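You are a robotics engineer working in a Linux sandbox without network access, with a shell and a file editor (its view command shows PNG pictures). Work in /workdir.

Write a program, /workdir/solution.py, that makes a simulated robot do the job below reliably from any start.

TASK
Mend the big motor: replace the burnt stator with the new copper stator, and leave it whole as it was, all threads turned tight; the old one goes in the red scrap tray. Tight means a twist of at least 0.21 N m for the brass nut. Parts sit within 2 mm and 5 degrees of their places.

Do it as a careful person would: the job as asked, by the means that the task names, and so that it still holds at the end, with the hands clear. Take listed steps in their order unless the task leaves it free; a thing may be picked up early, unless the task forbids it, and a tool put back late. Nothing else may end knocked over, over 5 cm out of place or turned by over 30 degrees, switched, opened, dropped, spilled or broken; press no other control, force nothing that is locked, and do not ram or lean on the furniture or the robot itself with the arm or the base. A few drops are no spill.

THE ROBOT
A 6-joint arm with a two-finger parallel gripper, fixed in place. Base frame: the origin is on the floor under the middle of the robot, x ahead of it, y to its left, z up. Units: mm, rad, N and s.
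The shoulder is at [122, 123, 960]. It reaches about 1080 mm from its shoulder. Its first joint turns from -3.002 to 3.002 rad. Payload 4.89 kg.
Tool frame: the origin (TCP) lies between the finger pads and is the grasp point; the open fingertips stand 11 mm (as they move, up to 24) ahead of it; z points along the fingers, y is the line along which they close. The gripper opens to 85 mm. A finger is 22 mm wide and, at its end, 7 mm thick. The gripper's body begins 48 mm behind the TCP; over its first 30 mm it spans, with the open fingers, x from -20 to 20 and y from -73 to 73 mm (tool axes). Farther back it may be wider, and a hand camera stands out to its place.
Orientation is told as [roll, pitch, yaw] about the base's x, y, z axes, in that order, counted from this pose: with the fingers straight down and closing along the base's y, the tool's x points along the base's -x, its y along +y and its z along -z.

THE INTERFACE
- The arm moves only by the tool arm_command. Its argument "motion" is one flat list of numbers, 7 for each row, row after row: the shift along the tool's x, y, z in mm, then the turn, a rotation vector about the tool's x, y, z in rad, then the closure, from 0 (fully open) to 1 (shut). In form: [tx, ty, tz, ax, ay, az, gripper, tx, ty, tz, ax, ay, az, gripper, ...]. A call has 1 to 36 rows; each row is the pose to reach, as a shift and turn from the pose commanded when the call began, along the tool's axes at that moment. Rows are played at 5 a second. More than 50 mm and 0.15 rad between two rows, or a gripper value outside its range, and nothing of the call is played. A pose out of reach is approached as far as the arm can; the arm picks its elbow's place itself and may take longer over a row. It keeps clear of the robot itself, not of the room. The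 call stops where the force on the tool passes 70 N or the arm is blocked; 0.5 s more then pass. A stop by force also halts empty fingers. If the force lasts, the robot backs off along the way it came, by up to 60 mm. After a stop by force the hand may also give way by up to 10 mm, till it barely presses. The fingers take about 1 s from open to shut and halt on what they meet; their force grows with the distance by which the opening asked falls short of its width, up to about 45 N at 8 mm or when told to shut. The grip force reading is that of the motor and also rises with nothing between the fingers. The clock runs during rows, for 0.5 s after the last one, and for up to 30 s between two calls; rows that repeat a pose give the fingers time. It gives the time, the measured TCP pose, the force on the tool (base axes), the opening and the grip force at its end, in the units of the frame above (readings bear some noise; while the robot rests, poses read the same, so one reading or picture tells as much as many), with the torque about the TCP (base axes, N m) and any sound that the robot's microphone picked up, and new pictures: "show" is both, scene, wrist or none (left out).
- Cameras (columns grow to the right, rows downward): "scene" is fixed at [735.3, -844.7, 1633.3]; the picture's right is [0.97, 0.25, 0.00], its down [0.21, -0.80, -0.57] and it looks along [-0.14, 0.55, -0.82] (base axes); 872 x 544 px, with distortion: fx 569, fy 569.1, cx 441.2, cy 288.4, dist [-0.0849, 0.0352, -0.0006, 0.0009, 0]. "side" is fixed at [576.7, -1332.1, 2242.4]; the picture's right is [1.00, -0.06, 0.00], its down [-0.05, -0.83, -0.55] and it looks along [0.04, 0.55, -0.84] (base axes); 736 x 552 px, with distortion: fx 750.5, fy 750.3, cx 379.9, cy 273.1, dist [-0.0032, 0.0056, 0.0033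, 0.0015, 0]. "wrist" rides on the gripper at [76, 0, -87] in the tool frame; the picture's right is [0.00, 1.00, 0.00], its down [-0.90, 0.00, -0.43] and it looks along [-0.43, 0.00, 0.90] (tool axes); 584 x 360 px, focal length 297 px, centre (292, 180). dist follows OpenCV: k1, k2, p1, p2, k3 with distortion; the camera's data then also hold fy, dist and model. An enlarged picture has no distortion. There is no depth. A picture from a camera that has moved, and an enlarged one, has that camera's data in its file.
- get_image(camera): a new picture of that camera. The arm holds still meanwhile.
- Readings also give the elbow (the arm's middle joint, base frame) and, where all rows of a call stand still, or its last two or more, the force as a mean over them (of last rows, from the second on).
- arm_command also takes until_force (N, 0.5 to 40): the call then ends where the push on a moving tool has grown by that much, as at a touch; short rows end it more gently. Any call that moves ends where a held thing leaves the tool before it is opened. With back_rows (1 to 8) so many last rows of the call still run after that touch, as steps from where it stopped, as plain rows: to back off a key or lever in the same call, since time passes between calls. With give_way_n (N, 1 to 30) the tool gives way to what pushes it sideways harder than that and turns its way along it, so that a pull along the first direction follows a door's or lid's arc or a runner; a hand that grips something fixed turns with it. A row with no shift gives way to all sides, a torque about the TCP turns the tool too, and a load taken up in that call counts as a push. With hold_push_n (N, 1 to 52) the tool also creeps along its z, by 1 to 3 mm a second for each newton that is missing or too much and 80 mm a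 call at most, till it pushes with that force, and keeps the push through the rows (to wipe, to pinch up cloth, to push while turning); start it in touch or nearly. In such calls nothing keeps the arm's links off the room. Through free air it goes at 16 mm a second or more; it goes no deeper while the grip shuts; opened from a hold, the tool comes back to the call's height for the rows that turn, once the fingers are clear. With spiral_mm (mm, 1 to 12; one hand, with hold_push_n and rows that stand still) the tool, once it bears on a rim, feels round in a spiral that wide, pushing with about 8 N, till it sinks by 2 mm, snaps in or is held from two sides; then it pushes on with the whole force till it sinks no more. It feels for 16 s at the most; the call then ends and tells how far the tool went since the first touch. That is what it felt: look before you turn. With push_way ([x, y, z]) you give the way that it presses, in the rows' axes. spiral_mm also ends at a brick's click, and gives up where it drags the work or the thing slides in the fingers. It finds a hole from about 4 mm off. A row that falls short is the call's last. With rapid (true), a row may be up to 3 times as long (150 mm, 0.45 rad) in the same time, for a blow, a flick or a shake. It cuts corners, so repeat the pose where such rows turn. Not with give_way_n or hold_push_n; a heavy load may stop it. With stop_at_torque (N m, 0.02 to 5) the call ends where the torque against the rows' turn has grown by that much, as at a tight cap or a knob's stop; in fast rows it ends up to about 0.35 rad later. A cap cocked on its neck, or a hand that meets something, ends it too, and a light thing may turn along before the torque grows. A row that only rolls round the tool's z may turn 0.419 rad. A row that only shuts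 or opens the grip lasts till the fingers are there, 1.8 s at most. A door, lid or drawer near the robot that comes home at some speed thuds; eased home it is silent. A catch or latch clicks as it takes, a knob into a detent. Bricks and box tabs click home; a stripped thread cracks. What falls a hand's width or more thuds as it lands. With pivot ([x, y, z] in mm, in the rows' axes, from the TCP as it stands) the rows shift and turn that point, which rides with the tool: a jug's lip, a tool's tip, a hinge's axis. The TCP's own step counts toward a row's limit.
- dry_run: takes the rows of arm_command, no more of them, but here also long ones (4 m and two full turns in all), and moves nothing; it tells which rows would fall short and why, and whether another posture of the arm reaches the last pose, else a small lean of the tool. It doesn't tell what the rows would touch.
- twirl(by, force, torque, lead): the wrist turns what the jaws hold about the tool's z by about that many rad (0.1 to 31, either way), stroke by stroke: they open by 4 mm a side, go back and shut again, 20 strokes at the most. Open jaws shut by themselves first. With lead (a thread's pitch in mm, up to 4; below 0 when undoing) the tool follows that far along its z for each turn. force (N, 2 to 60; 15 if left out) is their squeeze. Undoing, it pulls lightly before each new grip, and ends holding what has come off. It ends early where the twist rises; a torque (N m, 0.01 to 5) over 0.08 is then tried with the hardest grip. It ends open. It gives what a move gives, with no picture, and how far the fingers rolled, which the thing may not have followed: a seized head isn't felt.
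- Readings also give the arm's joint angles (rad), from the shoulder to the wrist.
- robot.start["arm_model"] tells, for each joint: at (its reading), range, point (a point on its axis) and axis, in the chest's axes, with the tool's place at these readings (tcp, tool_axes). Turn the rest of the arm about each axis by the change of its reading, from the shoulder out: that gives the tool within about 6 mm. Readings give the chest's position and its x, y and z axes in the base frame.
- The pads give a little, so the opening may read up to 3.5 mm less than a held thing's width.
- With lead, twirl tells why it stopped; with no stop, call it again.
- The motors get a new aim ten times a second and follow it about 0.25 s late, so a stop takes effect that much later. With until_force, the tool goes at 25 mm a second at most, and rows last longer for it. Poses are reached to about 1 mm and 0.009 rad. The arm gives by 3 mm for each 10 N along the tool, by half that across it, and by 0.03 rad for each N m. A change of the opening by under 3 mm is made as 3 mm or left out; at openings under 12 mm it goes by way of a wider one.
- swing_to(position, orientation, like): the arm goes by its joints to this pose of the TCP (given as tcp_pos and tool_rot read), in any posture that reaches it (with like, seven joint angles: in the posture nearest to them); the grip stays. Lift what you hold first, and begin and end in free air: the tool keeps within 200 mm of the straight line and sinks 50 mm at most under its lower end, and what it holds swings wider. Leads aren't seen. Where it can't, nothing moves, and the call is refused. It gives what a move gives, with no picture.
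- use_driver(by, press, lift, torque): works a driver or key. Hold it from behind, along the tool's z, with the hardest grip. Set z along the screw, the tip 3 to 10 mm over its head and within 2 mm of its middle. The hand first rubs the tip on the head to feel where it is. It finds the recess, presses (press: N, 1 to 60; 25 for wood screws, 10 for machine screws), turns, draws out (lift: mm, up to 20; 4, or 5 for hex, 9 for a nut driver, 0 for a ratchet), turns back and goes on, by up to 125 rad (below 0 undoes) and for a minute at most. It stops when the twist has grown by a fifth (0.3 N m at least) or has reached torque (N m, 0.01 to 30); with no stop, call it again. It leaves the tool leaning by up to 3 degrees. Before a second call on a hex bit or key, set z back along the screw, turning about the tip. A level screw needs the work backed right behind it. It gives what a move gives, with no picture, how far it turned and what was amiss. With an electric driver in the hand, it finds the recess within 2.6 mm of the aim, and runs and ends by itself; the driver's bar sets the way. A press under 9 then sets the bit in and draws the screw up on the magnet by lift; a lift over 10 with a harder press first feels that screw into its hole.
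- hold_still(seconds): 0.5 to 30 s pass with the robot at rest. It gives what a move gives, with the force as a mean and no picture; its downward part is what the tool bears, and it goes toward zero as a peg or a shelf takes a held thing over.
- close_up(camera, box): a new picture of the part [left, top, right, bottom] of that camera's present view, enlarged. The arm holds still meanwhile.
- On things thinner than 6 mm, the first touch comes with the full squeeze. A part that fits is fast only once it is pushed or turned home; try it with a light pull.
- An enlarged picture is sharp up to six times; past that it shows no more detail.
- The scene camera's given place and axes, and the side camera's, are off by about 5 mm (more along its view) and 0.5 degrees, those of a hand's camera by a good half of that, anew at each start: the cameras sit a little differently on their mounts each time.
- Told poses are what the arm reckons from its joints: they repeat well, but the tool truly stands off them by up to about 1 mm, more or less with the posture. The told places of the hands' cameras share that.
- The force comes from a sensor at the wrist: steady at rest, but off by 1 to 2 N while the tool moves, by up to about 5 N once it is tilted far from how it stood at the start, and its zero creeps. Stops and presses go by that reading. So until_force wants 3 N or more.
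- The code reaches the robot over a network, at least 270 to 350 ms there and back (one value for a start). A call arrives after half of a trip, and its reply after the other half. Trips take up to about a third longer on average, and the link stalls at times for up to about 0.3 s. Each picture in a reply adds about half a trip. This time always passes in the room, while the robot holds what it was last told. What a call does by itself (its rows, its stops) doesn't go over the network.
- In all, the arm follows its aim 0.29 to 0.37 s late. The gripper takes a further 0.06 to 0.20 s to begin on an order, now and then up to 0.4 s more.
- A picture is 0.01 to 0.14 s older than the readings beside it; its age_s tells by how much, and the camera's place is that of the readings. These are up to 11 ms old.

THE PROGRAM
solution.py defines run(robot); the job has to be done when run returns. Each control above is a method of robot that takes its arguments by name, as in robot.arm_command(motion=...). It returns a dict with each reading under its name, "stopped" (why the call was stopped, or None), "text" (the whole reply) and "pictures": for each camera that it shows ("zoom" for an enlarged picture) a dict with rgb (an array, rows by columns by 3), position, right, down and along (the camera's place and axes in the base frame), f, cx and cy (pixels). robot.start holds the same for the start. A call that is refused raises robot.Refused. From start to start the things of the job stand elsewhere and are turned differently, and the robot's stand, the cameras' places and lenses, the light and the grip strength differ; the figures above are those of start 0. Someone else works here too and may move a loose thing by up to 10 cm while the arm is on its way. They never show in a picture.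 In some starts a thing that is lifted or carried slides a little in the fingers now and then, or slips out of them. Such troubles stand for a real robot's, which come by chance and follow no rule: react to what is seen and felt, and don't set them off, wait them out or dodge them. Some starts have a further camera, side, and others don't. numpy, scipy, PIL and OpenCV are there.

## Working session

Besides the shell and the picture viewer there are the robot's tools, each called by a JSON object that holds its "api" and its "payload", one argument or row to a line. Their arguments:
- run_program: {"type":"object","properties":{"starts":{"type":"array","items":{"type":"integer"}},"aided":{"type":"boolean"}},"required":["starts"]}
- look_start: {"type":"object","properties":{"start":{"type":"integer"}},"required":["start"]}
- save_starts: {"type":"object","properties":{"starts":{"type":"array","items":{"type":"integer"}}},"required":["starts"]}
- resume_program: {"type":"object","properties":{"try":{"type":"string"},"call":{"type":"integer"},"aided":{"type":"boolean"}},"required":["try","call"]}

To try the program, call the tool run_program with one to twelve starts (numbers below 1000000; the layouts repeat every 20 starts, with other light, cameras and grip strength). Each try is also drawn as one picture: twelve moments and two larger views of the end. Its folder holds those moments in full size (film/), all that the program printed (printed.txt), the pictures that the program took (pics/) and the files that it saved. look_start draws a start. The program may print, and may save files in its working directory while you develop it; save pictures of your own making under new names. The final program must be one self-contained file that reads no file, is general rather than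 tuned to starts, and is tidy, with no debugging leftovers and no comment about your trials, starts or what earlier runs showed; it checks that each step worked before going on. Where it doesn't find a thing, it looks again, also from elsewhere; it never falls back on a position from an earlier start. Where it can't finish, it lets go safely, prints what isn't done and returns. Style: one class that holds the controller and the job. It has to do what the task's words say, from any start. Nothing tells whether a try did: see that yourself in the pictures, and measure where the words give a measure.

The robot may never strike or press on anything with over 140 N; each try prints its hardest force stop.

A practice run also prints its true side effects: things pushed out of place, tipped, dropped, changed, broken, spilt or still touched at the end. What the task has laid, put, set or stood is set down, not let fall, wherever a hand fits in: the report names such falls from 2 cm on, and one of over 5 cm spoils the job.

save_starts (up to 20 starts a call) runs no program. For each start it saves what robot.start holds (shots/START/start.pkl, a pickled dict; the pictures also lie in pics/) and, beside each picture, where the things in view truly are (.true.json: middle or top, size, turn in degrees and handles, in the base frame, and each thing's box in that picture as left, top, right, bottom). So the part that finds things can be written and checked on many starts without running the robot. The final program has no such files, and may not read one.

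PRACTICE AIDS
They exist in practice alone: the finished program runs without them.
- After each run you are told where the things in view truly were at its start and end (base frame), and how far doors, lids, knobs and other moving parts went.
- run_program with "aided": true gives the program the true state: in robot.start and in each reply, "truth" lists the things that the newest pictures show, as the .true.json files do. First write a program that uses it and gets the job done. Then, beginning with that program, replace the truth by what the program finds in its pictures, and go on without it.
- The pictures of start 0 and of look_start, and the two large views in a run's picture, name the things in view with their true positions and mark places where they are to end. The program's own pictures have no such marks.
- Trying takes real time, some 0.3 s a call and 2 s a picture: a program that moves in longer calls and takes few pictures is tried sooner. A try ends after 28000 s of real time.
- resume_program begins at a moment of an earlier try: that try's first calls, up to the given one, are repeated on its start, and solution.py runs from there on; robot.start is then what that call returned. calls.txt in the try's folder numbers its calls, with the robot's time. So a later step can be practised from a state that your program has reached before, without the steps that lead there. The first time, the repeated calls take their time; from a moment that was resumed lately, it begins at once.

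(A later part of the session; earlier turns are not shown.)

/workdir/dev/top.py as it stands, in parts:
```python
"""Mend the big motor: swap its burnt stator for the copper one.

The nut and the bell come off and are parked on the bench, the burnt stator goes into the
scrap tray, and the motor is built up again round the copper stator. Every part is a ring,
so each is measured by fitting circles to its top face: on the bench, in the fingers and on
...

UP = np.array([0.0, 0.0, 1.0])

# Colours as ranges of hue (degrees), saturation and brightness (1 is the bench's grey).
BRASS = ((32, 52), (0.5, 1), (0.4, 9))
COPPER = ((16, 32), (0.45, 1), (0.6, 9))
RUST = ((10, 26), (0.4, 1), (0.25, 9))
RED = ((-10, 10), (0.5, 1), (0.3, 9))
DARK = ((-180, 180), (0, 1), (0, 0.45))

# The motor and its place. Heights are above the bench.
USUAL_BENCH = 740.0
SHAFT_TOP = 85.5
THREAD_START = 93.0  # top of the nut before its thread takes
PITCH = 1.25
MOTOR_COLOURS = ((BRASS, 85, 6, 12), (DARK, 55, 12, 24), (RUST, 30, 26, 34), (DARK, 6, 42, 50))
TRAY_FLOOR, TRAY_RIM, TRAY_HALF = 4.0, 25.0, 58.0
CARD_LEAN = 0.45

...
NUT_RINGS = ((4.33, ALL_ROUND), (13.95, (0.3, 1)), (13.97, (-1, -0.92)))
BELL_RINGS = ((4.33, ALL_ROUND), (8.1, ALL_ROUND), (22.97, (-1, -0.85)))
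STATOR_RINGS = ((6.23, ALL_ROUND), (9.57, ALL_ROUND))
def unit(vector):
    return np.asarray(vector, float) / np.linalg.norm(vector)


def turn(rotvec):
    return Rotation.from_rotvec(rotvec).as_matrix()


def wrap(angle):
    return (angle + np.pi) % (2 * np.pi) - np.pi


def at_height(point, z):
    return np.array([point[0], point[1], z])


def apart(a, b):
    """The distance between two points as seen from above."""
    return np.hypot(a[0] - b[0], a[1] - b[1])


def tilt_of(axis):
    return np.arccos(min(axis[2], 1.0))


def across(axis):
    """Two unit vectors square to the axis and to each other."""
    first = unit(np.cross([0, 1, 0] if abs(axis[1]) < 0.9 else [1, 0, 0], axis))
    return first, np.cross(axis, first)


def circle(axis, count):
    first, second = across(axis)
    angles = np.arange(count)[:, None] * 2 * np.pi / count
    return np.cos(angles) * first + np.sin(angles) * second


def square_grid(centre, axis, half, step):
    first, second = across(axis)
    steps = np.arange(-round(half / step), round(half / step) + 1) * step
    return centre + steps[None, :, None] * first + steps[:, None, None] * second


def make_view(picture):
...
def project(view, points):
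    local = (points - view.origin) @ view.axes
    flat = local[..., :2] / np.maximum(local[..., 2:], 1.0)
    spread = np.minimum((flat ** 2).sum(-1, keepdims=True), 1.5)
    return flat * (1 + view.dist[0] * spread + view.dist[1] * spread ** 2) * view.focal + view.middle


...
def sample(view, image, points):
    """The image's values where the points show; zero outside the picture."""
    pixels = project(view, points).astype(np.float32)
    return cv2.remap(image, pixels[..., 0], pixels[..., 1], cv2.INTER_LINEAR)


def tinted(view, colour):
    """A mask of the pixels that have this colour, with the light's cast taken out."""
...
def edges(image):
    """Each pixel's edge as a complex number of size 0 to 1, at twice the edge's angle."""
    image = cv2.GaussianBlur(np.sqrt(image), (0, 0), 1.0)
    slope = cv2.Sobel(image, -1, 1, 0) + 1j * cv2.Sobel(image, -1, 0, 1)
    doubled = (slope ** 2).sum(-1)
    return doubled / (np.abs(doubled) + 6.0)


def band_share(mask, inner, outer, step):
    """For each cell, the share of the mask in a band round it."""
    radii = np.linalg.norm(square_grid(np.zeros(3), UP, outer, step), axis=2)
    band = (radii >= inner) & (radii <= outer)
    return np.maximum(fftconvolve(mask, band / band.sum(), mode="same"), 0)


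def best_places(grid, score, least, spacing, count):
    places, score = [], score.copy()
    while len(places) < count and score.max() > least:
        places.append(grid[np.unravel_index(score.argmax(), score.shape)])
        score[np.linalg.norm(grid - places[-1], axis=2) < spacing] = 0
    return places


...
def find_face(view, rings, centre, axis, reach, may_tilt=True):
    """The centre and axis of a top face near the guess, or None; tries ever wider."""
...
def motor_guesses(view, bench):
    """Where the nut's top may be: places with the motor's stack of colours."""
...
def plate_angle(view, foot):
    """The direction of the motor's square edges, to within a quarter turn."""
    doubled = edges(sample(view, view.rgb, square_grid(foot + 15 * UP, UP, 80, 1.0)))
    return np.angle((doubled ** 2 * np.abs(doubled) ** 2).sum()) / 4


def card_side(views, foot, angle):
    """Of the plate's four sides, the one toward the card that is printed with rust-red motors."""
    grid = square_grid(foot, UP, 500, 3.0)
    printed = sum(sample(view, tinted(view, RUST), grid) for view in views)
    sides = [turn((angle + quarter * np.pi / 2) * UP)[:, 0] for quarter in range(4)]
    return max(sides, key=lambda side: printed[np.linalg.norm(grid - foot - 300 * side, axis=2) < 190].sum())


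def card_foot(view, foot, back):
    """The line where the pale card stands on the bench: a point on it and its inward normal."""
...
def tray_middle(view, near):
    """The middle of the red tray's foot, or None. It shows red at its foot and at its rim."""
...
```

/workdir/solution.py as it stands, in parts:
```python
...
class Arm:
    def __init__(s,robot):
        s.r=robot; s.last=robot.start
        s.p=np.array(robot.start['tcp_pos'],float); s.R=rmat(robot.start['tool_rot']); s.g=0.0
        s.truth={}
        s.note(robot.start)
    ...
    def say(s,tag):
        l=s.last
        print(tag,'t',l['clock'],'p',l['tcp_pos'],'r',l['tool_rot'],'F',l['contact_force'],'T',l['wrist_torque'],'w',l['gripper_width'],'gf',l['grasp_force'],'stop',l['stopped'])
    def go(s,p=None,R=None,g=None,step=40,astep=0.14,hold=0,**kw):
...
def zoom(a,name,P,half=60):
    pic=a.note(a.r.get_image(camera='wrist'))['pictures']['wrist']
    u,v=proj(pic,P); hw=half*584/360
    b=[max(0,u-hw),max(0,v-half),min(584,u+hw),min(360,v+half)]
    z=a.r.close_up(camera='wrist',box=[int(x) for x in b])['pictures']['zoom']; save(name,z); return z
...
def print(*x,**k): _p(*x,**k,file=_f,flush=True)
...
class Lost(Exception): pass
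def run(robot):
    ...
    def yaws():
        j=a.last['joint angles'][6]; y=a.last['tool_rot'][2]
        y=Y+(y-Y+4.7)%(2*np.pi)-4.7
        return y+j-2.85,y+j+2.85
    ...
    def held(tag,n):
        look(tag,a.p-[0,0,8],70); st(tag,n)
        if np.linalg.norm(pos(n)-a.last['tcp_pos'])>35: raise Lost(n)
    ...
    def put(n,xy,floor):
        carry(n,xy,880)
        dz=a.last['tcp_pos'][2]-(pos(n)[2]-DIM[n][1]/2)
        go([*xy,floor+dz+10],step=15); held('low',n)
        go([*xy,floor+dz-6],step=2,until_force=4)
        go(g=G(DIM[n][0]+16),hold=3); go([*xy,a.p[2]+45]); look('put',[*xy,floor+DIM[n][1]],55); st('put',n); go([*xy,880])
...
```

View /workdir/dev/m.png

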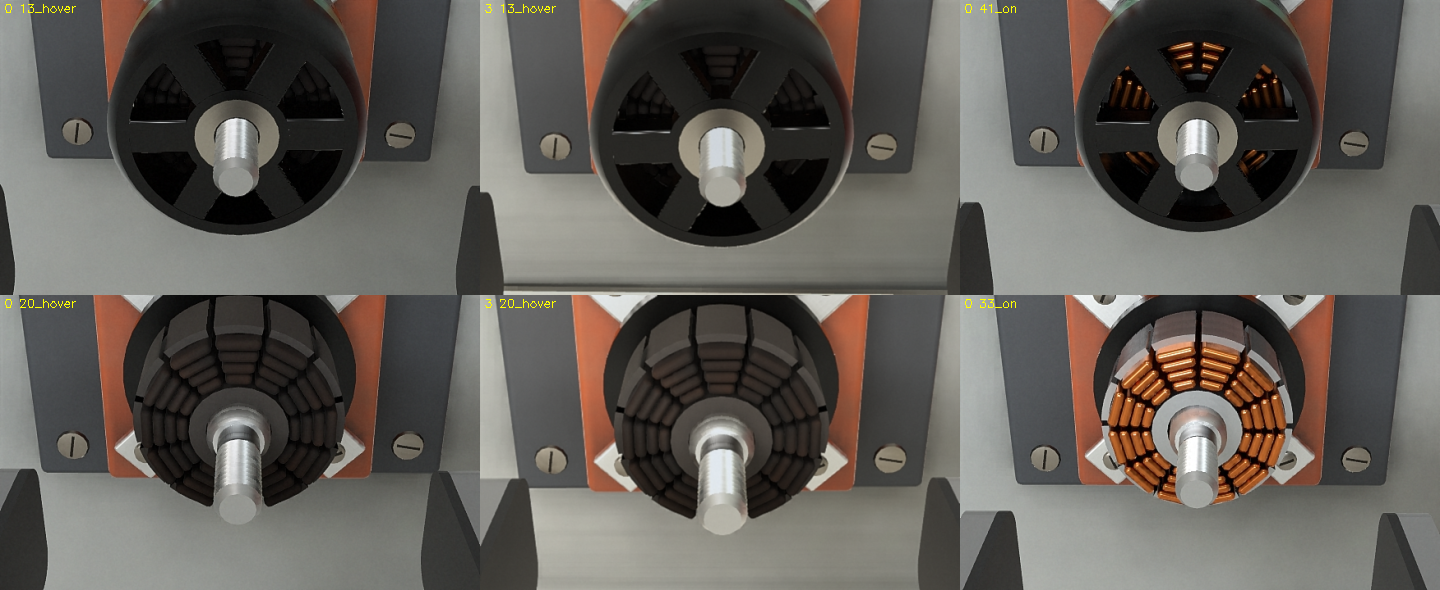

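```bash
cd /workdir; python3 - <<'E'
s=open('dev/top.py').read()
s=s.replace('''UP = np.array([0.0, 0.0, 1.0])
''','''UP = np.array([0.0, 0.0, 1.0])
FINGERS_DOWN = np.diag([-1.0, 1.0, -1.0])

TRIES = 5
TRAVEL = 130.0  # height of the TCP above the bench between places
HOVER = 45.0  # from a grasp up to the pose that looks at the part
STROKE = 2.85  # the wrist rolls from -STROKE to STROKE
TWIST = 0.35  # what the nut is tightened to
LEAST_TWIST = 0.27  # enough when the pads slip first
LEANS = (0.0, -0.2, 0.2, -0.35, 0.35, -0.5, 0.5, -0.65)

# Poses about the motor: to the right, toward the card, up, and the hand's turn.
LOOKOUTS = ((70, -120, 260, 0), (20, 0, 230, 0), (-110, -110, 260, 0), (60, -70, 230, -1.4),
            (0, -170, 230, 0.5))
CALIBRATION = ((0, 0, 70, 0), (35, 0, 45, 0), (-35, 0, 45, 0), (0, 35, 45, 0), (0, 0, 15, 0.9),
               (0, 0, 15, 0), (0, 0, 15, -1.6), (0, 0, 15, -3.1))
''')
s=s.replace('''def across(axis):''','''def aligning(start, end):
    """The least rotation that takes one unit vector to another."""
    axis = np.cross(start, end)
    sine = np.linalg.norm(axis)
    return turn(axis * np.arctan2(sine, start @ end) / max(sine, 1e-9))


def across(axis):''')
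s+='''

def bare_spots(view, foot):
    """Roomy places on the bare bench, those nearest to the motor and the robot first."""
    grid = square_grid(foot, UP, 330, 2.0)
    image = sample(view, view.rgb, grid)
    plain = ((np.abs(edges(image)) < 0.4) & (image.sum(2) > 0)).astype(np.uint8)
    _, regions, stats, _ = cv2.connectedComponentsWithStats(plain, connectivity=4)
    bench = regions == 1 + stats[1:, cv2.CC_STAT_AREA].argmax()
    room = 2.0 * cv2.distanceTransform(bench.astype(np.uint8), cv2.DIST_L2, 5)
    merit = (1000 + 2 * np.minimum(room, 55) - np.linalg.norm(grid - foot, axis=2)
             - 0.3 * np.linalg.norm(grid[..., :2], axis=2))
    return best_places(grid, merit * (room > 35), 0, 20, 60)


def part_guesses(view, part, foot):
    """Where the part's top may be: patches of its colour and size."""
    grid = square_grid(foot + part.height * UP, UP, 400, 2.0)
    mask, radius = sample(view, tinted(view, part.colour), grid), part.width / 2
    score = band_share(mask, 0.4 * radius, 0.9 * radius, 2.0) - band_share(mask, 1.5 * radius, 2 * radius, 2.0)
    return best_places(grid, score, 0.15, part.width, 5)


def fingertip(opening):
    """How far the fingertips stand ahead of the TCP; the fingers swing on links."""
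    return np.sqrt(57.5 ** 2 - (opening / 2 - 5.5) ** 2) - 33.0


def hand_outline(opening):
    """Points on the outside of the fingers, the gripper's body and the camera (tool frame)."""
    half, tip = opening / 2, fingertip(opening - 20)
    finger = ((half, tip), (half + 7, tip), (half + 13, tip - 20), (half + 22, tip - 40))
    body = ((0, -48), (36, -48), (73, -48), (73, -78))
    points = [(x, side * y, z) for x, side, (y, z) in product((-11, 0, 11), (-1, 1), finger)]
    points += [(x, side * y, z) for x, side, (y, z) in product((-20, 20), (-1, 1), body)]
    points += product((55, 70, 85, 100), (-24, -8, 8, 24), (-68, -110))
    return np.vstack([points] + [45 * circle(UP, 12) - back * UP for back in (80, 130, 180)])


def grip_on(part, lean):
    """The part's top centre and axis in the tool frame, for a hand that leans by this much."""
    axis = np.array([np.sin(lean), 0.0, -np.cos(lean)])
    above_pads = part.depth - 6 * np.cos(lean) - 11 * abs(np.sin(lean))
    return (fingertip(part.width) - 6) * UP + above_pads * axis, axis


def make_part(name, width, height, depth, seat, rings, colour):
    """A part: depth is how far down its side it is gripped, seat its top's height on the motor."""
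    return SimpleNamespace(name=name, width=width, height=height, depth=depth, seat=seat,
                           rings=rings, colour=colour, top=None, axis=UP)
'''
open('dev/top.py','w').write(s)
E
cat > dev/ctl.py <<'E'


class MotorRepair:
    """The controller and the job. A step that finds something amiss raises RuntimeError."""

    def __init__(self, robot):
        self.robot = robot
        self.closure = 0.0
        self.held = None
        self.grip = None  # the held part's top centre and axis in the tool frame
        self.note(robot.start)
        eye = make_view(robot.start["pictures"]["wrist"])
        self.eye_offset = self.rotation.T @ (eye.origin - self.position)
        self.eye_axes = self.rotation.T @ eye.axes

        self.nut = make_part("nut", 30, 15, 12.5, SHAFT_TOP, NUT_RINGS, BRASS)
        self.bell = make_part("bell", 50, 31, 22, 70.5, BELL_RINGS, DARK)
        self.burnt = make_part("burnt stator", 41, 22, 17, 61, STATOR_RINGS, DARK)
        self.copper = make_part("copper stator", 41, 22, 17, 61, STATOR_RINGS, COPPER)
        self.parts = (self.nut, self.bell, self.burnt, self.copper)

        self.foot = None  # where the motor's axis meets the bench
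        self.frame = None  # the motor's axes: to the right, toward the card, up
        self.card = None
        self.tray = None
        self.spots = []

    # Moving

    def note(self, reading):
        self.reading = reading
        self.position = np.array(reading["tcp_pos"], float)
        self.rotation = Rotation.from_euler("xyz", reading["tool_rot"]).as_matrix() @ FINGERS_DOWN
        self.wrist = reading["joint angles"][-1]

    def play(self, shift, swing, count, hold=0, **guard):
        """Shift and turn the tool along its own axes; True if the guard ended the move."""
        shares = np.minimum(np.arange(1, count + hold + 1) / count, 1.0)
        rows = [[*share * np.asarray(shift), *share * np.asarray(swing), self.closure] for share in shares]
        self.note(self.robot.arm_command(motion=np.ravel(rows).tolist(), **guard))
        if self.held and not self.fingers_on(self.held):
            part, self.held = self.held, None
            raise RuntimeError(f"the {part.name} slipped out of the fingers")
        if self.reading["stopped"] and not guard:
            raise RuntimeError(f"a move was stopped: {self.reading['stopped']}")
        return bool(self.reading["stopped"])

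    def roll(self, angle, pitch=0.0, **guard):
        """Turn about the tool's z (clockwise from above if positive), following a thread."""
        return self.play(UP * pitch * angle / (2 * np.pi), UP * angle, int(abs(angle) / 0.3) + 1, **guard)

    def move(self, position, rotation=None, step=30.0, **guard):
        """Go straight to a pose. A large roll comes first, the way that the wrist has room for."""
        rotation = self.rotation if rotation is None else rotation
        relative = self.rotation.T @ rotation
        angle = np.arctan2(relative[1, 0] - relative[0, 1], relative[0, 0] + relative[1, 1])
        angle = wrap(self.wrist + angle) - self.wrist
        if abs(angle) > 1.5:
            self.roll(angle)
        shift = self.rotation.T @ (position - self.position)
        swing = Rotation.from_matrix(self.rotation.T @ rotation).as_rotvec()
        count = int(max(np.linalg.norm(shift) / step, np.linalg.norm(swing) / 0.13)) + 1
        return self.play(shift, swing, min(count, 35), hold=1, **guard)

    def rise(self, height=TRAVEL):
        level = self.foot[2] + height
        if self.position[2] < level - 3 and self.move(at_height(self.position, level), step=8, until_force=20):
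            raise RuntimeError("the hand is caught on something")

    def travel(self, position, rotation):
        """Go up, over and down to a pose."""
        level = max(position[2], self.foot[2] + TRAVEL)
        turned = np.abs(rotation - self.rotation).max() > 0.1
        if turned or apart(position, self.position) > 8:
            self.rise()
            self.move(at_height(position, level), rotation)
        if np.linalg.norm(position - self.position) > 1 and self.move(position, rotation, step=8, until_force=8):
            raise RuntimeError("something is in the way")

    def set_opening(self, opening):
        self.closure = float(np.clip(1 - opening / 85, 0, 1))
        self.play(np.zeros(3), np.zeros(3), 1, hold=3)

    def fingers_on(self, part):
        return abs(self.reading["gripper_width"] - part.width) < 4

    def squeeze(self, part):
        self.set_opening(0)
        if not self.fingers_on(part):
            raise RuntimeError(f"the fingers missed the {part.name}")

    def facing(self, angle=0.0):
        """Fingers down with the camera looking toward the card, or turned from that."""
        right, back, _ = self.frame.T
        return turn(angle * UP) @ np.column_stack([-back, -right, -UP])

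    def go_to_lookout(self, lookout, extra_height=0.0):
        self.rise()
        self.move(self.foot + self.frame @ lookout[:3] + extra_height * UP, self.facing(lookout[3]))

    # Planning

    def clearance(self, points, part):
        """The least distance from the points to the card, the motor, the tray and other parts."""
        solids = [(self.foot + height * UP, half, radius) for height, half, radius in MOTOR_SOLIDS]
        solids += [(other.top, 0, other.width / 2) for other in self.parts
                   if other is not part and other.top is not None]
        if self.tray is not None:
            solids += [(self.tray + self.frame @ [x * TRAY_HALF, y * TRAY_HALF, TRAY_RIM],
                        np.abs([y, x]) * TRAY_HALF, 5) for x, y in ((1, 0), (-1, 0), (0, 1), (0, -1))]
        line, inward = self.card
        gaps = [(line - points) @ (np.cos(CARD_LEAN) * inward - np.sin(CARD_LEAN) * UP) - 4]
        for top, half, radius in solids:
            local = (points - top) @ self.frame
            beside = np.linalg.norm(np.maximum(np.abs(local[:, :2]) - half, 0), axis=1) - radius
            gaps.append(np.maximum(beside, local[:, 2]))
        return np.min(gaps)

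    def reaches(self, position, rotation):
        """Whether the arm gets to a pose and to the way up from it; the roll plays no part."""
        swing = Rotation.from_matrix(aligning(UP, self.rotation.T @ rotation[:, 2])).as_rotvec()
        margin = 4 * unit(at_height(position, 0))
        rows = [[*self.rotation.T @ (place + margin - self.position), *swing, self.closure]
                for place in (at_height(position, self.foot[2] + TRAVEL), position)]
        return "fall short" not in self.robot.dry_run(motion=np.ravel(rows).tolist())["text"]

    def plan(self, part, top, axis, grips):
        """The roomiest, most upright pose in reach that has the part in one of these grips."""
        outline, options = hand_outline(part.width + 20), []
        for (offset, held_axis), angle in product(grips, np.arange(-12, 12) * np.pi / 12):
            facing = self.facing(angle)
            rotation = aligning(UP, axis) @ aligning(facing @ held_axis, UP) @ facing
            position = top - rotation @ offset
            room = self.clearance(position + outline @ rotation.T, part)
            wrist_has_room = facing[:2, 0] @ unit(top[:2]) < 0.85
            if room > 0.5 and wrist_has_room:
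                cost = 3 * abs(angle) + 25 * tilt_of(-rotation[:, 2]) - min(room, 12)
                options.append((cost, position, rotation))
        too_far = np.inf
        for _, position, rotation in sorted(options, key=lambda option: option[0]):
            stretch = apart(position - 240 * rotation[:, 2], UP)
            if stretch < too_far - 10:
                if self.reaches(position, rotation):
                    return position, rotation
                too_far = stretch
        return None

    # Seeing

    def view_of(self, camera, picture):
        view = make_view(picture)
        if camera == "wrist":
            view.origin = self.position + self.rotation @ self.eye_offset
            view.axes = self.rotation @ self.eye_axes
        return view

    def look(self, camera="wrist"):
        return self.view_of(camera, self.robot.get_image(camera=camera)["pictures"][camera])

    def zoom(self, point, radius, camera="wrist"):
        whole = self.view_of(camera, self.robot.start["pictures"][camera])
        size = np.array(whole.rgb.shape[1::-1])
        pixels = radius * whole.focal[0] / np.linalg.norm(point - whole.origin)
        half = size * np.clip(pixels / size[1], 1 / 12, 1 / 2)
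        middle = np.clip(project(whole, point), half, size - half)
        box = np.rint([*middle - half, *middle + half]).astype(int).tolist()
        return self.view_of(camera, self.robot.close_up(camera=camera, box=box)["pictures"]["zoom"])

    def on_shaft(self, part, top):
        return apart(top, self.foot) < 3 and top[2] - part.height < self.foot[2] + SHAFT_TOP

    def measure(self, part, guess, axis=UP, reach=10):
        """The part's top centre and axis from a close-up of the guessed place, or None."""
        view = self.zoom(guess, part.width / 2 + reach)
        face = None
        if part is not self.nut and self.on_shaft(part, guess):
            (bore, _), (hub, _), *rim = part.rings
            face = find_face(view, [(bore, (0, 1)), (hub, (-0.8, 1)), *rim], guess, UP, 4, may_tilt=False)
        face = face or find_face(view, part.rings, guess, axis, reach)
        if face and part in (self.burnt, self.copper):
            red, _, blue = sample(view, view.rgb, face[0] + 14 * circle(face[1], 60)[None])[0].T
            if (np.median(red - blue) > 35) != (part is self.copper):
                return None
        return face

    def sighted(self, part, guess, axis=UP, reach=10):
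        """Measure a part that the hand does not hold, and remember where it is."""
        face = self.measure(part, guess, axis, reach)
        if face:
            part.top, part.axis = face[0], (face[1] if tilt_of(face[1]) > 0.06 else UP)
        return bool(face)

    def search(self, part):
        """Look the bench over from one lookout after another until the part is seen."""
        part.top = None
        for lookout in LOOKOUTS:
            self.go_to_lookout(lookout)
            guesses = part_guesses(self.look(), part, self.foot) + [self.foot + part.seat * UP]
            if any(self.sighted(part, guess, reach=20) for guess in guesses):
                return
        raise RuntimeError(f"the {part.name} is not in sight")

    def set_frame(self, back):
        self.frame = np.column_stack([np.cross(back, UP), back, UP])

    def find_motor(self):
        """Guess the motor's place from afar, then confirm its nut with the hand's camera."""
        views = [self.look(camera) for camera in self.robot.start["pictures"]]
        for view in views:
            for guess in motor_guesses(view, USUAL_BENCH)[:2]:
                self.foot = guess - SHAFT_TOP * UP
                self.set_frame(card_side(views, self.foot, plate_angle(view, self.foot)))
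                self.rise(330)
                self.go_to_lookout(LOOKOUTS[0], extra_height=50)
                for near in motor_guesses(self.look(), USUAL_BENCH)[:1] + [guess]:
                    face = self.measure(self.nut, near, reach=25)
                    if face and tilt_of(face[1]) < 0.2:
                        self.foot = face[0] - SHAFT_TOP * UP
                        return
        self.move(self.position + 30 * UP, turn(-0.8 * UP) @ self.rotation)
        raise RuntimeError("the motor is not in sight")

    def touch_nut(self):
        """Centre the hand over the nut and feel the height of its top."""
        self.travel(self.foot + (SHAFT_TOP + 70) * UP, self.facing())
        if not self.sighted(self.nut, self.foot + SHAFT_TOP * UP):
            raise RuntimeError("the nut is not on the motor")
        self.set_opening(0)
        contact = self.nut.top + fingertip(0) * UP
        self.travel(contact + 12 * UP, self.facing())
        if not self.move(contact - 10 * UP, step=2, until_force=4):
            raise RuntimeError("the fingers did not meet the nut")
        self.foot = at_height(contact, self.position[2] - fingertip(0) - SHAFT_TOP)
        self.rise()
        self.set_opening(85)

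    def calibrate(self):
        """Fit the motor's axis and the camera's true mount to views of the nut from all round."""
        self.touch_nut()
        top, sightings = self.foot + SHAFT_TOP * UP, []
        for *offset, angle in CALIBRATION:
            self.move(top + self.frame @ offset, self.facing(angle))
            face = self.measure(self.nut, top)
            if face:
                seen = self.rotation.T @ (face[0] - self.position) - self.eye_offset
                sightings.append((self.position, self.rotation, seen))
        if len(sightings) < len(CALIBRATION) - 2:
            raise RuntimeError("the nut shows too poorly to calibrate on")

        def misfit(x):
            errors = []
            for position, rotation, seen in sightings:
                ray = rotation @ turn(x[3:6] / 100) @ seen
                error = position + rotation @ (self.eye_offset + x[:3]) + ray - top - [*x[6:], 0]
                errors.append(10 * (error - 0.8 * unit(ray) * (error @ unit(ray))))
            return np.concatenate(errors + [x[:3] / 3, x[3:6] * 2])

        fit = least_squares(misfit, np.zeros(8), loss="soft_l1")
        if np.median(np.abs(fit.fun)) > 3:
            raise RuntimeError("the views of the nut disagree")
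        self.eye_offset = self.eye_offset + fit.x[:3]
        self.eye_axes = turn(fit.x[3:6] / 100) @ self.eye_axes
        self.foot = self.foot + [*fit.x[6:], 0]
        for part in (self.nut, self.bell, self.burnt):
            part.top, part.axis = self.foot + part.seat * UP, UP

    def survey(self):
        """Find the card, the tray and the bare parts of the bench."""
        self.go_to_lookout(LOOKOUTS[0])
        view = self.look()
        back = self.frame[:, 1]
        skew = wrap(4 * (plate_angle(view, self.foot) - np.arctan2(back[1], back[0]))) / 4
        self.set_frame(turn(skew * UP) @ back)
        self.card = card_foot(view, self.foot, self.frame[:, 1])
        self.spots = bare_spots(view, self.foot)
        self.tray = tray_middle(view, self.foot)
        for lookout in LOOKOUTS[1:]:
            if self.tray is None:
                self.go_to_lookout(lookout)
                self.tray = tray_middle(self.look(), self.foot)
        if self.tray is None:
            raise RuntimeError("the scrap tray is not in sight")

    # Handling

    def approach(self, part):
        """Bring the open fingers round the part, following it if it has been moved."""
        for _ in range(TRIES):
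            if part.top is None:
                self.search(part)
            expected = part.top
            pose = self.plan(part, part.top, part.axis, [grip_on(part, lean) for lean in LEANS])
            if pose is None:
                part.top = None
                raise RuntimeError(f"the hand cannot get at the {part.name}")
            position, rotation = pose
            self.travel(position + HOVER * UP, rotation)
            self.set_opening(part.width + 20)
            for height in (HOVER, 0):
                self.travel(position + part.top - expected + height * UP, rotation)
                if not self.sighted(part, part.top, part.axis):
                    part.top = None
                if part.top is None or np.linalg.norm(part.top - expected) > 4:
                    break
            else:
                return
        raise RuntimeError(f"the {part.name} does not stay in sight")

    def pick(self, part):
        self.approach(part)
        if part is self.nut and self.on_shaft(part, part.top):
            self.unscrew()
        else:
            self.squeeze(part)
        self.grip = (self.rotation.T @ (part.top - self.position), self.rotation.T @ part.axis)
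        self.held, part.top = part, None
        self.rise()

    def held_face(self):
        return self.position + self.rotation @ self.grip[0], self.rotation @ self.grip[1]

    def steer(self, top, tolerance):
        """Bring the held part upright with its top at this point, however it sits in the fingers."""
        for _ in range(TRIES):
            face = self.measure(self.held, *self.held_face())
            if face is None:
                raise RuntimeError(f"the {self.held.name} does not show in the fingers")
            self.grip = (self.rotation.T @ (face[0] - self.position), self.rotation.T @ face[1])
            upright = tilt_of(face[1]) < 0.025
            if upright and apart(face[0], top) < tolerance:
                return
            rotation = self.rotation if upright else aligning(face[1], UP) @ self.rotation
            self.move(top - rotation @ self.grip[0], rotation, step=5)
        raise RuntimeError(f"the {self.held.name} does not line up")

    def carry(self, top, tolerance):
        pose = self.plan(self.held, top, UP, [self.grip])
        if pose is None:
            raise RuntimeError(f"there is no room to put the {self.held.name}")
        self.travel(*pose)
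        self.steer(top, tolerance)

    def lower(self, level):
        """Lower the held part till it touches; True if its top is then at this level."""
        drop = self.held_face()[0][2] - level + 4
        touched = self.move(self.position - drop * UP, step=2, until_force=6)
        return touched and abs(self.held_face()[0][2] - level) < 2.5

    def release(self):
        """Open the fingers, draw back and see that the part stays as it was put."""
        part, (top, _) = self.held, self.held_face()
        self.held = None
        self.set_opening(part.width + 16)
        self.move(self.position + HOVER * UP, step=10)
        if not self.sighted(part, top) or tilt_of(part.axis) > 0:
            raise RuntimeError(f"the {part.name} did not stay as it was put")

    def put_down(self, ground):
        top = ground + self.held.height * UP
        self.carry(top + 14 * UP, tolerance=4)
        if not self.lower(top[2]):
            raise RuntimeError(f"the {self.held.name} met something on its way down")
        self.release()

    def park(self):
        part = self.held
        taken = [other.top for other in self.parts if other.top is not None]
        for spot in self.spots:
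            top = spot + part.height * UP
            if (all(apart(spot, place) > 80 for place in taken) and self.reaches(top, self.facing())
                    and self.plan(part, top, UP, [self.grip])):
                return self.put_down(spot)
        raise RuntimeError(f"there is no room to park the {part.name}")

    def scrap(self):
        """Set the held part down in the middle of the tray."""
        part = self.held
        for _ in range(TRIES):
            self.travel(self.tray + 150 * UP, self.facing())
            expected, self.tray = self.tray, tray_middle(self.look(), self.tray)
            if self.tray is None:
                raise RuntimeError("the scrap tray is gone from its place")
            if apart(self.tray, expected) < 12:
                break
        self.put_down(self.tray + TRAY_FLOOR * UP)
        view = self.look()
        floor = part.top - part.height * UP + 32 * circle(UP, 60)[None]
        if sample(view, tinted(view, RED), floor).mean() < 0.5:
            raise RuntimeError(f"the {part.name} is not in the tray")

    def mount(self):
        """Slide the held part down the shaft to its seat; the nut stops where its thread begins."""
        part = self.held
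        level = self.foot[2] + (THREAD_START if part is self.nut else part.seat)
        for _ in range(3):
            self.carry(self.foot + (SHAFT_TOP + part.height + 12) * UP, tolerance=0.3)
            if self.lower(level):
                self.release()
                if not self.on_shaft(part, part.top) or abs(part.top[2] - level) > 2:
                    raise RuntimeError(f"the {part.name} is not on its seat")
                return
        raise RuntimeError(f"the {part.name} does not go down the shaft")

    def take_to(self, part, place):
        """Pick a part up and place it. One that takes a leaning hand is fetched nearer first."""
        self.pick(part)
        if place != self.park and tilt_of(-self.grip[1]) > 0.15:
            self.park()
            self.pick(part)
        place()

    # The nut

    def grip_nut(self, wrist):
        """With open fingers, roll the wrist to this angle; then grip the nut on its axis."""
        self.roll(wrist - self.wrist)
        rotation = aligning(self.rotation[:, 2], -UP) @ self.rotation
        self.move(self.nut.top - rotation @ grip_on(self.nut, 0)[0], rotation, step=5)
        self.squeeze(self.nut)

    def turn_nut(self, angle, **guard):
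        """Turn the gripped nut along its thread; True if the guard ended the turn."""
        before = self.wrist
        stopped = self.roll(angle, PITCH, **guard)
        height = self.nut.top[2] - self.foot[2] - PITCH * (self.wrist - before) / (2 * np.pi)
        self.nut.top = self.foot + np.clip(height, SHAFT_TOP, THREAD_START) * UP
        return stopped

    def unscrew(self):
        """Undo the nut stroke by stroke until a light pull lifts it."""
        self.nut.top = at_height(self.foot, self.nut.top[2])
        for _ in range(12):
            self.grip_nut(STROKE)
            self.turn_nut(-2 * STROKE)
            if not self.move(self.position + 5 * UP, step=1, until_force=5):
                self.nut.top = self.nut.top + 5 * UP
                return
            self.set_opening(self.nut.width + 12)
        raise RuntimeError("the nut does not come off")

    def screw_down(self):
        """Run the nut down its thread until it bears on the bell."""
        self.nut.top = at_height(self.foot, self.nut.top[2])
        for _ in range(12):
            self.grip_nut(-STROKE)
            self.move(self.position - UP)
            bears = self.turn_nut(2 * STROKE, stop_at_torque=0.15)
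            self.set_opening(self.nut.width + 12)
            if bears:
                return
        raise RuntimeError("the nut's thread does not take")

    def twist(self):
        return self.reading["wrist_torque"][2]

    def tighten(self):
        """Turn the nut on in small steps, reading the twist at rest after each."""
        for _ in range(3):
            self.grip_nut(-1.0)
            self.set_opening(self.nut.width + 12)
            zero = self.twist()
            self.squeeze(self.nut)
            twists = [0.0, 0.0]
            while min(twists[-2:]) < TWIST and len(twists) < 40:
                self.roll(0.04)
                twists.append(self.twist() - zero)
            self.set_opening(self.nut.width + 12)
            if np.sort(twists)[-2] >= LEAST_TWIST:
                return
        raise RuntimeError("the nut does not get tight")

    def fasten(self):
        nut = self.nut
        self.approach(nut)
        if not self.on_shaft(nut, nut.top):
            self.take_to(nut, self.mount)
        self.screw_down()
        self.tighten()
        self.move(self.position + 20 * UP)
        self.move(self.foot + (SHAFT_TOP + HOVER) * UP, self.facing())
        if not self.sighted(nut, nut.top) or abs(nut.top[2] - self.foot[2] - SHAFT_TOP) > 1.2:
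            self.take_to(nut, self.park)
            raise RuntimeError("the nut went tight before it was down")

    # The job

    def let_go(self):
        """Set down whatever is held, open the fingers and draw back."""
        if self.held:
            try:
                self.park()
            except RuntimeError:
                if self.held:
                    self.held = None
                    self.move(at_height(self.position, self.foot[2]), step=4, until_force=6)
        self.set_opening(self.reading["gripper_width"] + 16)
        if self.foot is not None:
            self.rise()

    def persist(self, step, *arguments):
        """Do a step; after a setback let go, look round afresh and do it again."""
        for attempt in range(TRIES):
            try:
                if attempt and self.spots:
                    self.survey()
                return step(*arguments)
            except (RuntimeError, self.robot.Refused) as trouble:
                print(f"Setback: {trouble}.")
                self.let_go()
        raise RuntimeError("too many setbacks")

    def work(self):
        steps = [
            ("find the motor", self.find_motor),
            ("measure the motor", self.calibrate),
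            ("look the bench over", self.survey),
            ("find the copper stator", self.search, self.copper),
            ("take the nut off", self.take_to, self.nut, self.park),
            ("take the bell off", self.take_to, self.bell, self.park),
            ("scrap the burnt stator", self.take_to, self.burnt, self.scrap),
            ("fit the copper stator", self.take_to, self.copper, self.mount),
            ("fit the bell", self.take_to, self.bell, self.mount),
            ("fit and tighten the nut", self.fasten),
            ("draw the hand clear", self.go_to_lookout, LOOKOUTS[0]),
        ]
        for done, (_, step, *arguments) in enumerate(steps):
            try:
                self.persist(step, *arguments)
            except (RuntimeError, self.robot.Refused) as trouble:
                print(f"Stopped: {trouble}. Not done: {'; '.join(name for name, *_ in steps[done:])}.")
                return
        print("The motor has its copper stator, the nut is tight and the burnt stator is in the tray.")


def run(robot):
    MotorRepair(robot).work()
E
python3 - <<'E'
s=open('/workdir/dev/top.py').read()
s=s.replace('''TRAY_FLOOR,''','''MOTOR_SOLIDS = ((6, 55, 0), (30, 34, 0), (39, 0, 25), (SHAFT_TOP, 0, 6))  # top, half side, radius
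TRAY_FLOOR,''',1)
open('/workdir/dev/top.py','w').write(s)
E
cat > dev/trace.py <<'E'


# ---- development trace (not part of the final program) ----
import time as _time, pickle as _pickle, traceback as _tb
_log=open('log.txt','w'); _depth=[0]; _truth={}; _n=[0]; _q=[0]
np.set_printoptions(precision=2,suppress=True,linewidth=200)
def _w(*a): print(' '*_depth[0],*a,file=_log,flush=True)
def _f(x):
    if isinstance(x,SimpleNamespace): return getattr(x,'name','view')
    if isinstance(x,np.ndarray): return str(np.round(x,2)) if x.ndim==1 else 'R'
    if isinstance(x,(tuple,list)): return '('+','.join(_f(y) for y in x[:3])+')'
    if callable(x): return x.__name__
    if isinstance(x,float): return '%.2f'%x
    return str(x)
_TN={'nut':'brass nut','bell':'large motor bell','burnt stator':'burnt stator','copper stator':'copper stator'}
class _Robot:
    def __init__(s,r): s._r=r; s.start=r.start; s.Refused=r.Refused
    def __getattr__(s,k):
        f=getattr(s._r,k)
        def g(**kw):
            rep=f(**kw)
            for t in rep.get('truth',[]) or []:
                if 'centre' in t: _truth[t['name']]=t
            if k=='arm_command':
                if rep['stopped'] and 'changed by as much' not in rep['stopped']: _w('!STOP',rep['clock'],rep['stopped'][:160],rep['gripper_width'])
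                for l in rep['text'].split('\n'):
                    if 'sound' in l or 'heard' in l or 'out of reach' in l: _w('!TEXT',l[:160])
            return rep
        return g
_fr=fit_rings
def fit_rings(*a):
    r=_fr(*a); _q[0]=max(_q[0],r[0]); return r
def _wrap(name):
    f=getattr(MotorRepair,name)
    def g(s,*a,**k):
        head=name+'('+', '.join(_f(x) for x in a)+')'
        leaf=name in('measure','lower','plan','turn_nut','squeeze','twist','reaches')
        if not leaf: _w('%.0f'%s.reading['clock'],head)
        _depth[0]+=1; _q[0]=0
        try: r=f(s,*a,**k)
        except RuntimeError as e:
            _depth[0]-=1; _w('!RAISE',name,e); raise
        _depth[0]-=1; x=''
        if name=='measure':
            t=_truth.get(_TN[a[0].name]); x='q %.2f'%_q[0]
            if r: x+=' tilt %.1f'%np.degrees(tilt_of(r[1]))
            if t: x+=' true %s tilt %s yaw %s'%(t['centre'],t['tilt'],t['yaw'])
            _pickle.dump(dict(view=s._view,part=a[0].name,args=a[1:],result=r,truth=dict(_truth)),open('z_%03d.pkl'%_n[0],'wb')); x+=' z%d'%_n[0]; _n[0]+=1
            _w('%.0f'%s.reading['clock'],'measure',a[0].name,_f(a[1]),'->',_f(r[0]) if r else '!None',x); return r
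        if name=='plan' and r: x='lean %.0f yaw %.0f'%(np.degrees(tilt_of(-r[1][:,2])),np.degrees(np.arctan2(-r[1][0,1],r[1][1,1])))
        if name=='plan': head='plan '+a[0].name
        if name=='lower': x='top %s F %s'%(_f(s.held_face()[0]),s.reading['contact_force'])
        if name in('turn_nut','squeeze'): x='w %s gf %s F %s T %s j6 %.2f z %.1f'%(s.reading['gripper_width'],s.reading['grasp_force'],s.reading['contact_force'],s.reading['wrist_torque'][2],s.wrist,s.position[2])
        if name in('calibrate','touch_nut','find_motor'): x='foot %s eye %s'%(_f(s.foot),_f(s.eye_offset))
        if name=='survey': x='tray %s card %s spots %d'%(_f(s.tray),_f((s.card[0]-s.foot)@s.card[1]),len(s.spots))
        if name=='twist': print('%.2f'%r,end=' ',file=_log); return r
        if leaf or x: _w('%.0f'%s.reading['clock'],head if leaf else name,'->',_f(r),x)
        return r
    g.__name__=name; setattr(MotorRepair,name,g)
for _m in 'measure lower plan turn_nut squeeze twist calibrate touch_nut find_motor survey search approach pick carry release park scrap mount unscrew screw_down tighten let_go'.split(): _wrap(_m)
_vo=MotorRepair.view_of
def _view_of(s,c,p):
    v=_vo(s,c,p); s._view=SimpleNamespace(**{**vars(v),'rgb':p['rgb']}); return v
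MotorRepair.view_of=_view_of
_lk=MotorRepair.look
def _look(s,c='wrist'):
    v=_lk(s,c); _pickle.dump(dict(view=s._view,truth=dict(_truth),foot=s.foot),open('f_%03d.pkl'%_n[0],'wb')); _w('look',c,'f%d'%_n[0]); _n[0]+=1; return v
MotorRepair.look=_look
def run(robot):
    try: MotorRepair(_Robot(robot)).work()
    except Exception:
        _w(_tb.format_exc()); print(_tb.format_exc()[-600:])
E
cat > dev/build.sh <<'E'
#!/bin/bash
cd /workdir
if [ "$1" = final ]; then cat dev/top.py dev/ctl.py > solution.py; else cat dev/top.py dev/ctl.py dev/trace.py > solution.py; fi
python3 -m py_compile solution.py && wc -l solution.py
E
chmod +x dev/build.sh; dev/build.sh; python3 -m pyflakes solution.py 2>/dev/null | head
```

```text
953 solution.py
```

```bash
cd /workdir; python3 - <<'E'
s=open('dev/ctl.py').read()
s=s.replace("if face and part in (self.burnt, self.copper):","if face and part.rings is STATOR_RINGS:")
s=s.replace('''            self.travel(position + HOVER * UP, rotation)
            self.set_opening(part.width + 20)
''','''            self.set_opening(part.width + 20)
''')
s=s.replace('''        self.approach(nut)
        if not self.on_shaft(nut, nut.top):
            self.take_to(nut, self.mount)
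        self.screw_down()''','''        if nut.top is None or not self.on_shaft(nut, nut.top):
            self.take_to(nut, self.mount)
        self.approach(nut)
        if not self.on_shaft(nut, nut.top):
            raise RuntimeError("the nut has left the shaft")
        self.screw_down()''')
s=s.replace("SHAFT_TOP) > 1.2:","SHAFT_TOP) > 1.5:")
open('dev/ctl.py','w').write(s)
E
dev/build.sh
```

```text
954 solution.py
```

{"api": "run_program", "payload": {
  "starts": [0,1,2],
  "aided": true
}}

```text
start 0: the program ran to its end; ended at 900 s after 468 calls; force stops 0; side effects: none; picture: runs/016_start0/film.png
truly, at the start (base frame, mm): copper stator middle [716.0, -549.0, 751.0], turned -61.0 degrees; large motor bell middle [679.0, -438.0, 795.0], turned -45.0 degrees; brass nut middle [679.0, -438.0, 818.0], turned -45.0 degrees; burnt stator middle [679.0, -438.0, 790.0], turned -45.0 degrees; red scrap tray top [566.0, -311.0, 744.0], turned -45.0 degrees; door lever middle [609.0, 130.0, 1021.0], turned to -0.0 degrees (shut 0.0, open 40.0); door middle [404.0, 334.0, 999.0], turned to 0.0 degrees (shut 0.0, open 100.0); red scrap tray middle [566.0, -311.0, 752.0], turned -45.0 degrees
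truly, at the end (base frame, mm): copper stator middle [679.0, -439.0, 790.0], turned -74.0 degrees; large motor bell middle [679.0, -438.0, 795.0], turned -66.0 degrees; brass nut middle [679.0, -438.0, 818.0], turned -48.0 degrees; burnt stator middle [563.0, -314.0, 755.0], turned -45.0 degrees; red scrap tray top [566.0, -311.0, 744.0], turned -45.0 degrees; red banana plug middle [886.0, -681.0, 746.0], turned -45.0 degrees; red test lead middle [852.0, -760.0, 743.0]; red scrap tray middle [566.0, -311.0, 752.0], turned -45.0 degrees; leaflet middle [850.0, -291.0, 873.0], turned -45.0 degrees; red banana plug middle [930.0, -725.0, 746.0], turned -45.0 degrees; black banana plug middle [967.0, -762.0, 746.0], turned -45.0 degrees
truly, parts that move: door lever turns from 0 (shut) to 40 (open) degrees: -0 at the start, -0 to -0 on the way, -0 at the end; door turns from 0 (shut) to 100 (open) degrees: 0 at the start, 0 to 0 on the way, 0 at the end
Setback: the copper stator slipped out of the fingers.
Setback: the bell does not line up.
Setback: the bell does not line up.
Setback: the bell does not line up.
Setback: the bell does not line up.
Setback: the nut does not line up.
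The motor has its copper stator, the nut is tight and the burnt stator is in the tray.

start 1: the program ran to its end; ended at 746 s after 369 calls; force stops 0; side effects: none; picture: runs/016_start1/film.png
truly, at the start (base frame, mm): copper stator middle [862.0, -586.0, 751.0], turned 5.0 degrees; large motor bell middle [750.0, -438.0, 795.0], turned -45.0 degrees; brass nut middle [750.0, -438.0, 818.0], turned -45.0 degrees; burnt stator middle [750.0, -438.0, 790.0], turned -45.0 degrees; red scrap tray top [636.0, -311.0, 744.0], turned -45.0 degrees; red scrap tray middle [636.0, -311.0, 752.0], turned -45.0 degrees
truly, at the end (base frame, mm): copper stator middle [749.0, -439.0, 790.0], turned 64.0 degrees; large motor bell middle [750.0, -438.0, 795.0], turned -59.0 degrees; brass nut middle [750.0, -438.0, 818.0], turned -60.0 degrees; burnt stator middle [636.0, -311.0, 755.0], turned -45.0 degrees; red scrap tray top [636.0, -311.0, 744.0], turned -45.0 degrees; red banana plug middle [957.0, -681.0, 746.0], turned -45.0 degrees; red scrap tray middle [636.0, -311.0, 752.0], turned -45.0 degrees; red test lead middle [922.0, -760.0, 743.0]; leaflet middle [925.0, -303.0, 873.0], turned -45.0 degrees; red banana plug middle [1001.0, -725.0, 746.0], turned -45.0 degrees; black banana plug middle [1037.0, -762.0, 746.0], turned -45.0 degrees
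Setback: the bell does not line up.
Setback: the bell does not line up.
The motor has its copper stator, the nut is tight and the burnt stator is in the tray.

start 2: the program ran to its end; ended at 987 s after 481 calls; force stops 0; side effects: none; picture: runs/016_start2/film.png
truly, at the start (base frame, mm): copper stator middle [690.0, -488.0, 751.0], turned -131.0 degrees; large motor bell middle [643.0, -544.0, 795.0], turned -45.0 degrees; brass nut middle [643.0, -544.0, 818.0], turned -45.0 degrees; burnt stator middle [643.0, -544.0, 790.0], turned -45.0 degrees; red scrap tray top [530.0, -417.0, 744.0], turned -45.0 degrees; red scrap tray middle [530.0, -417.0, 752.0], turned -45.0 degrees
truly, at the end (base frame, mm): copper stator middle [644.0, -545.0, 790.0], turned -116.0 degrees; large motor bell middle [643.0, -544.0, 795.0], turned -87.0 degrees; brass nut middle [643.0, -544.0, 818.0], turned -41.0 degrees; burnt stator middle [531.0, -418.0, 755.0], turned -45.0 degrees; red scrap tray top [530.0, -417.0, 744.0], turned -45.0 degrees; red banana plug middle [851.0, -787.0, 746.0], turned -45.0 degrees; leaflet middle [782.0, -386.0, 873.0], turned -46.0 degrees; red test lead middle [816.0, -866.0, 743.0]; red scrap tray middle [530.0, -417.0, 752.0], turned -45.0 degrees; red banana plug middle [894.0, -831.0, 746.0], turned -45.0 degrees; black banana plug middle [931.0, -868.0, 746.0], turned -45.0 degrees
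Setback: the bell slipped out of the fingers.
Setback: the copper stator slipped out of the fingers.
Setback: the copper stator does not line up.
Setback: the bell slipped out of the fingers.
The motor has its copper stator, the nut is tight and the burnt stator is in the tray.
```

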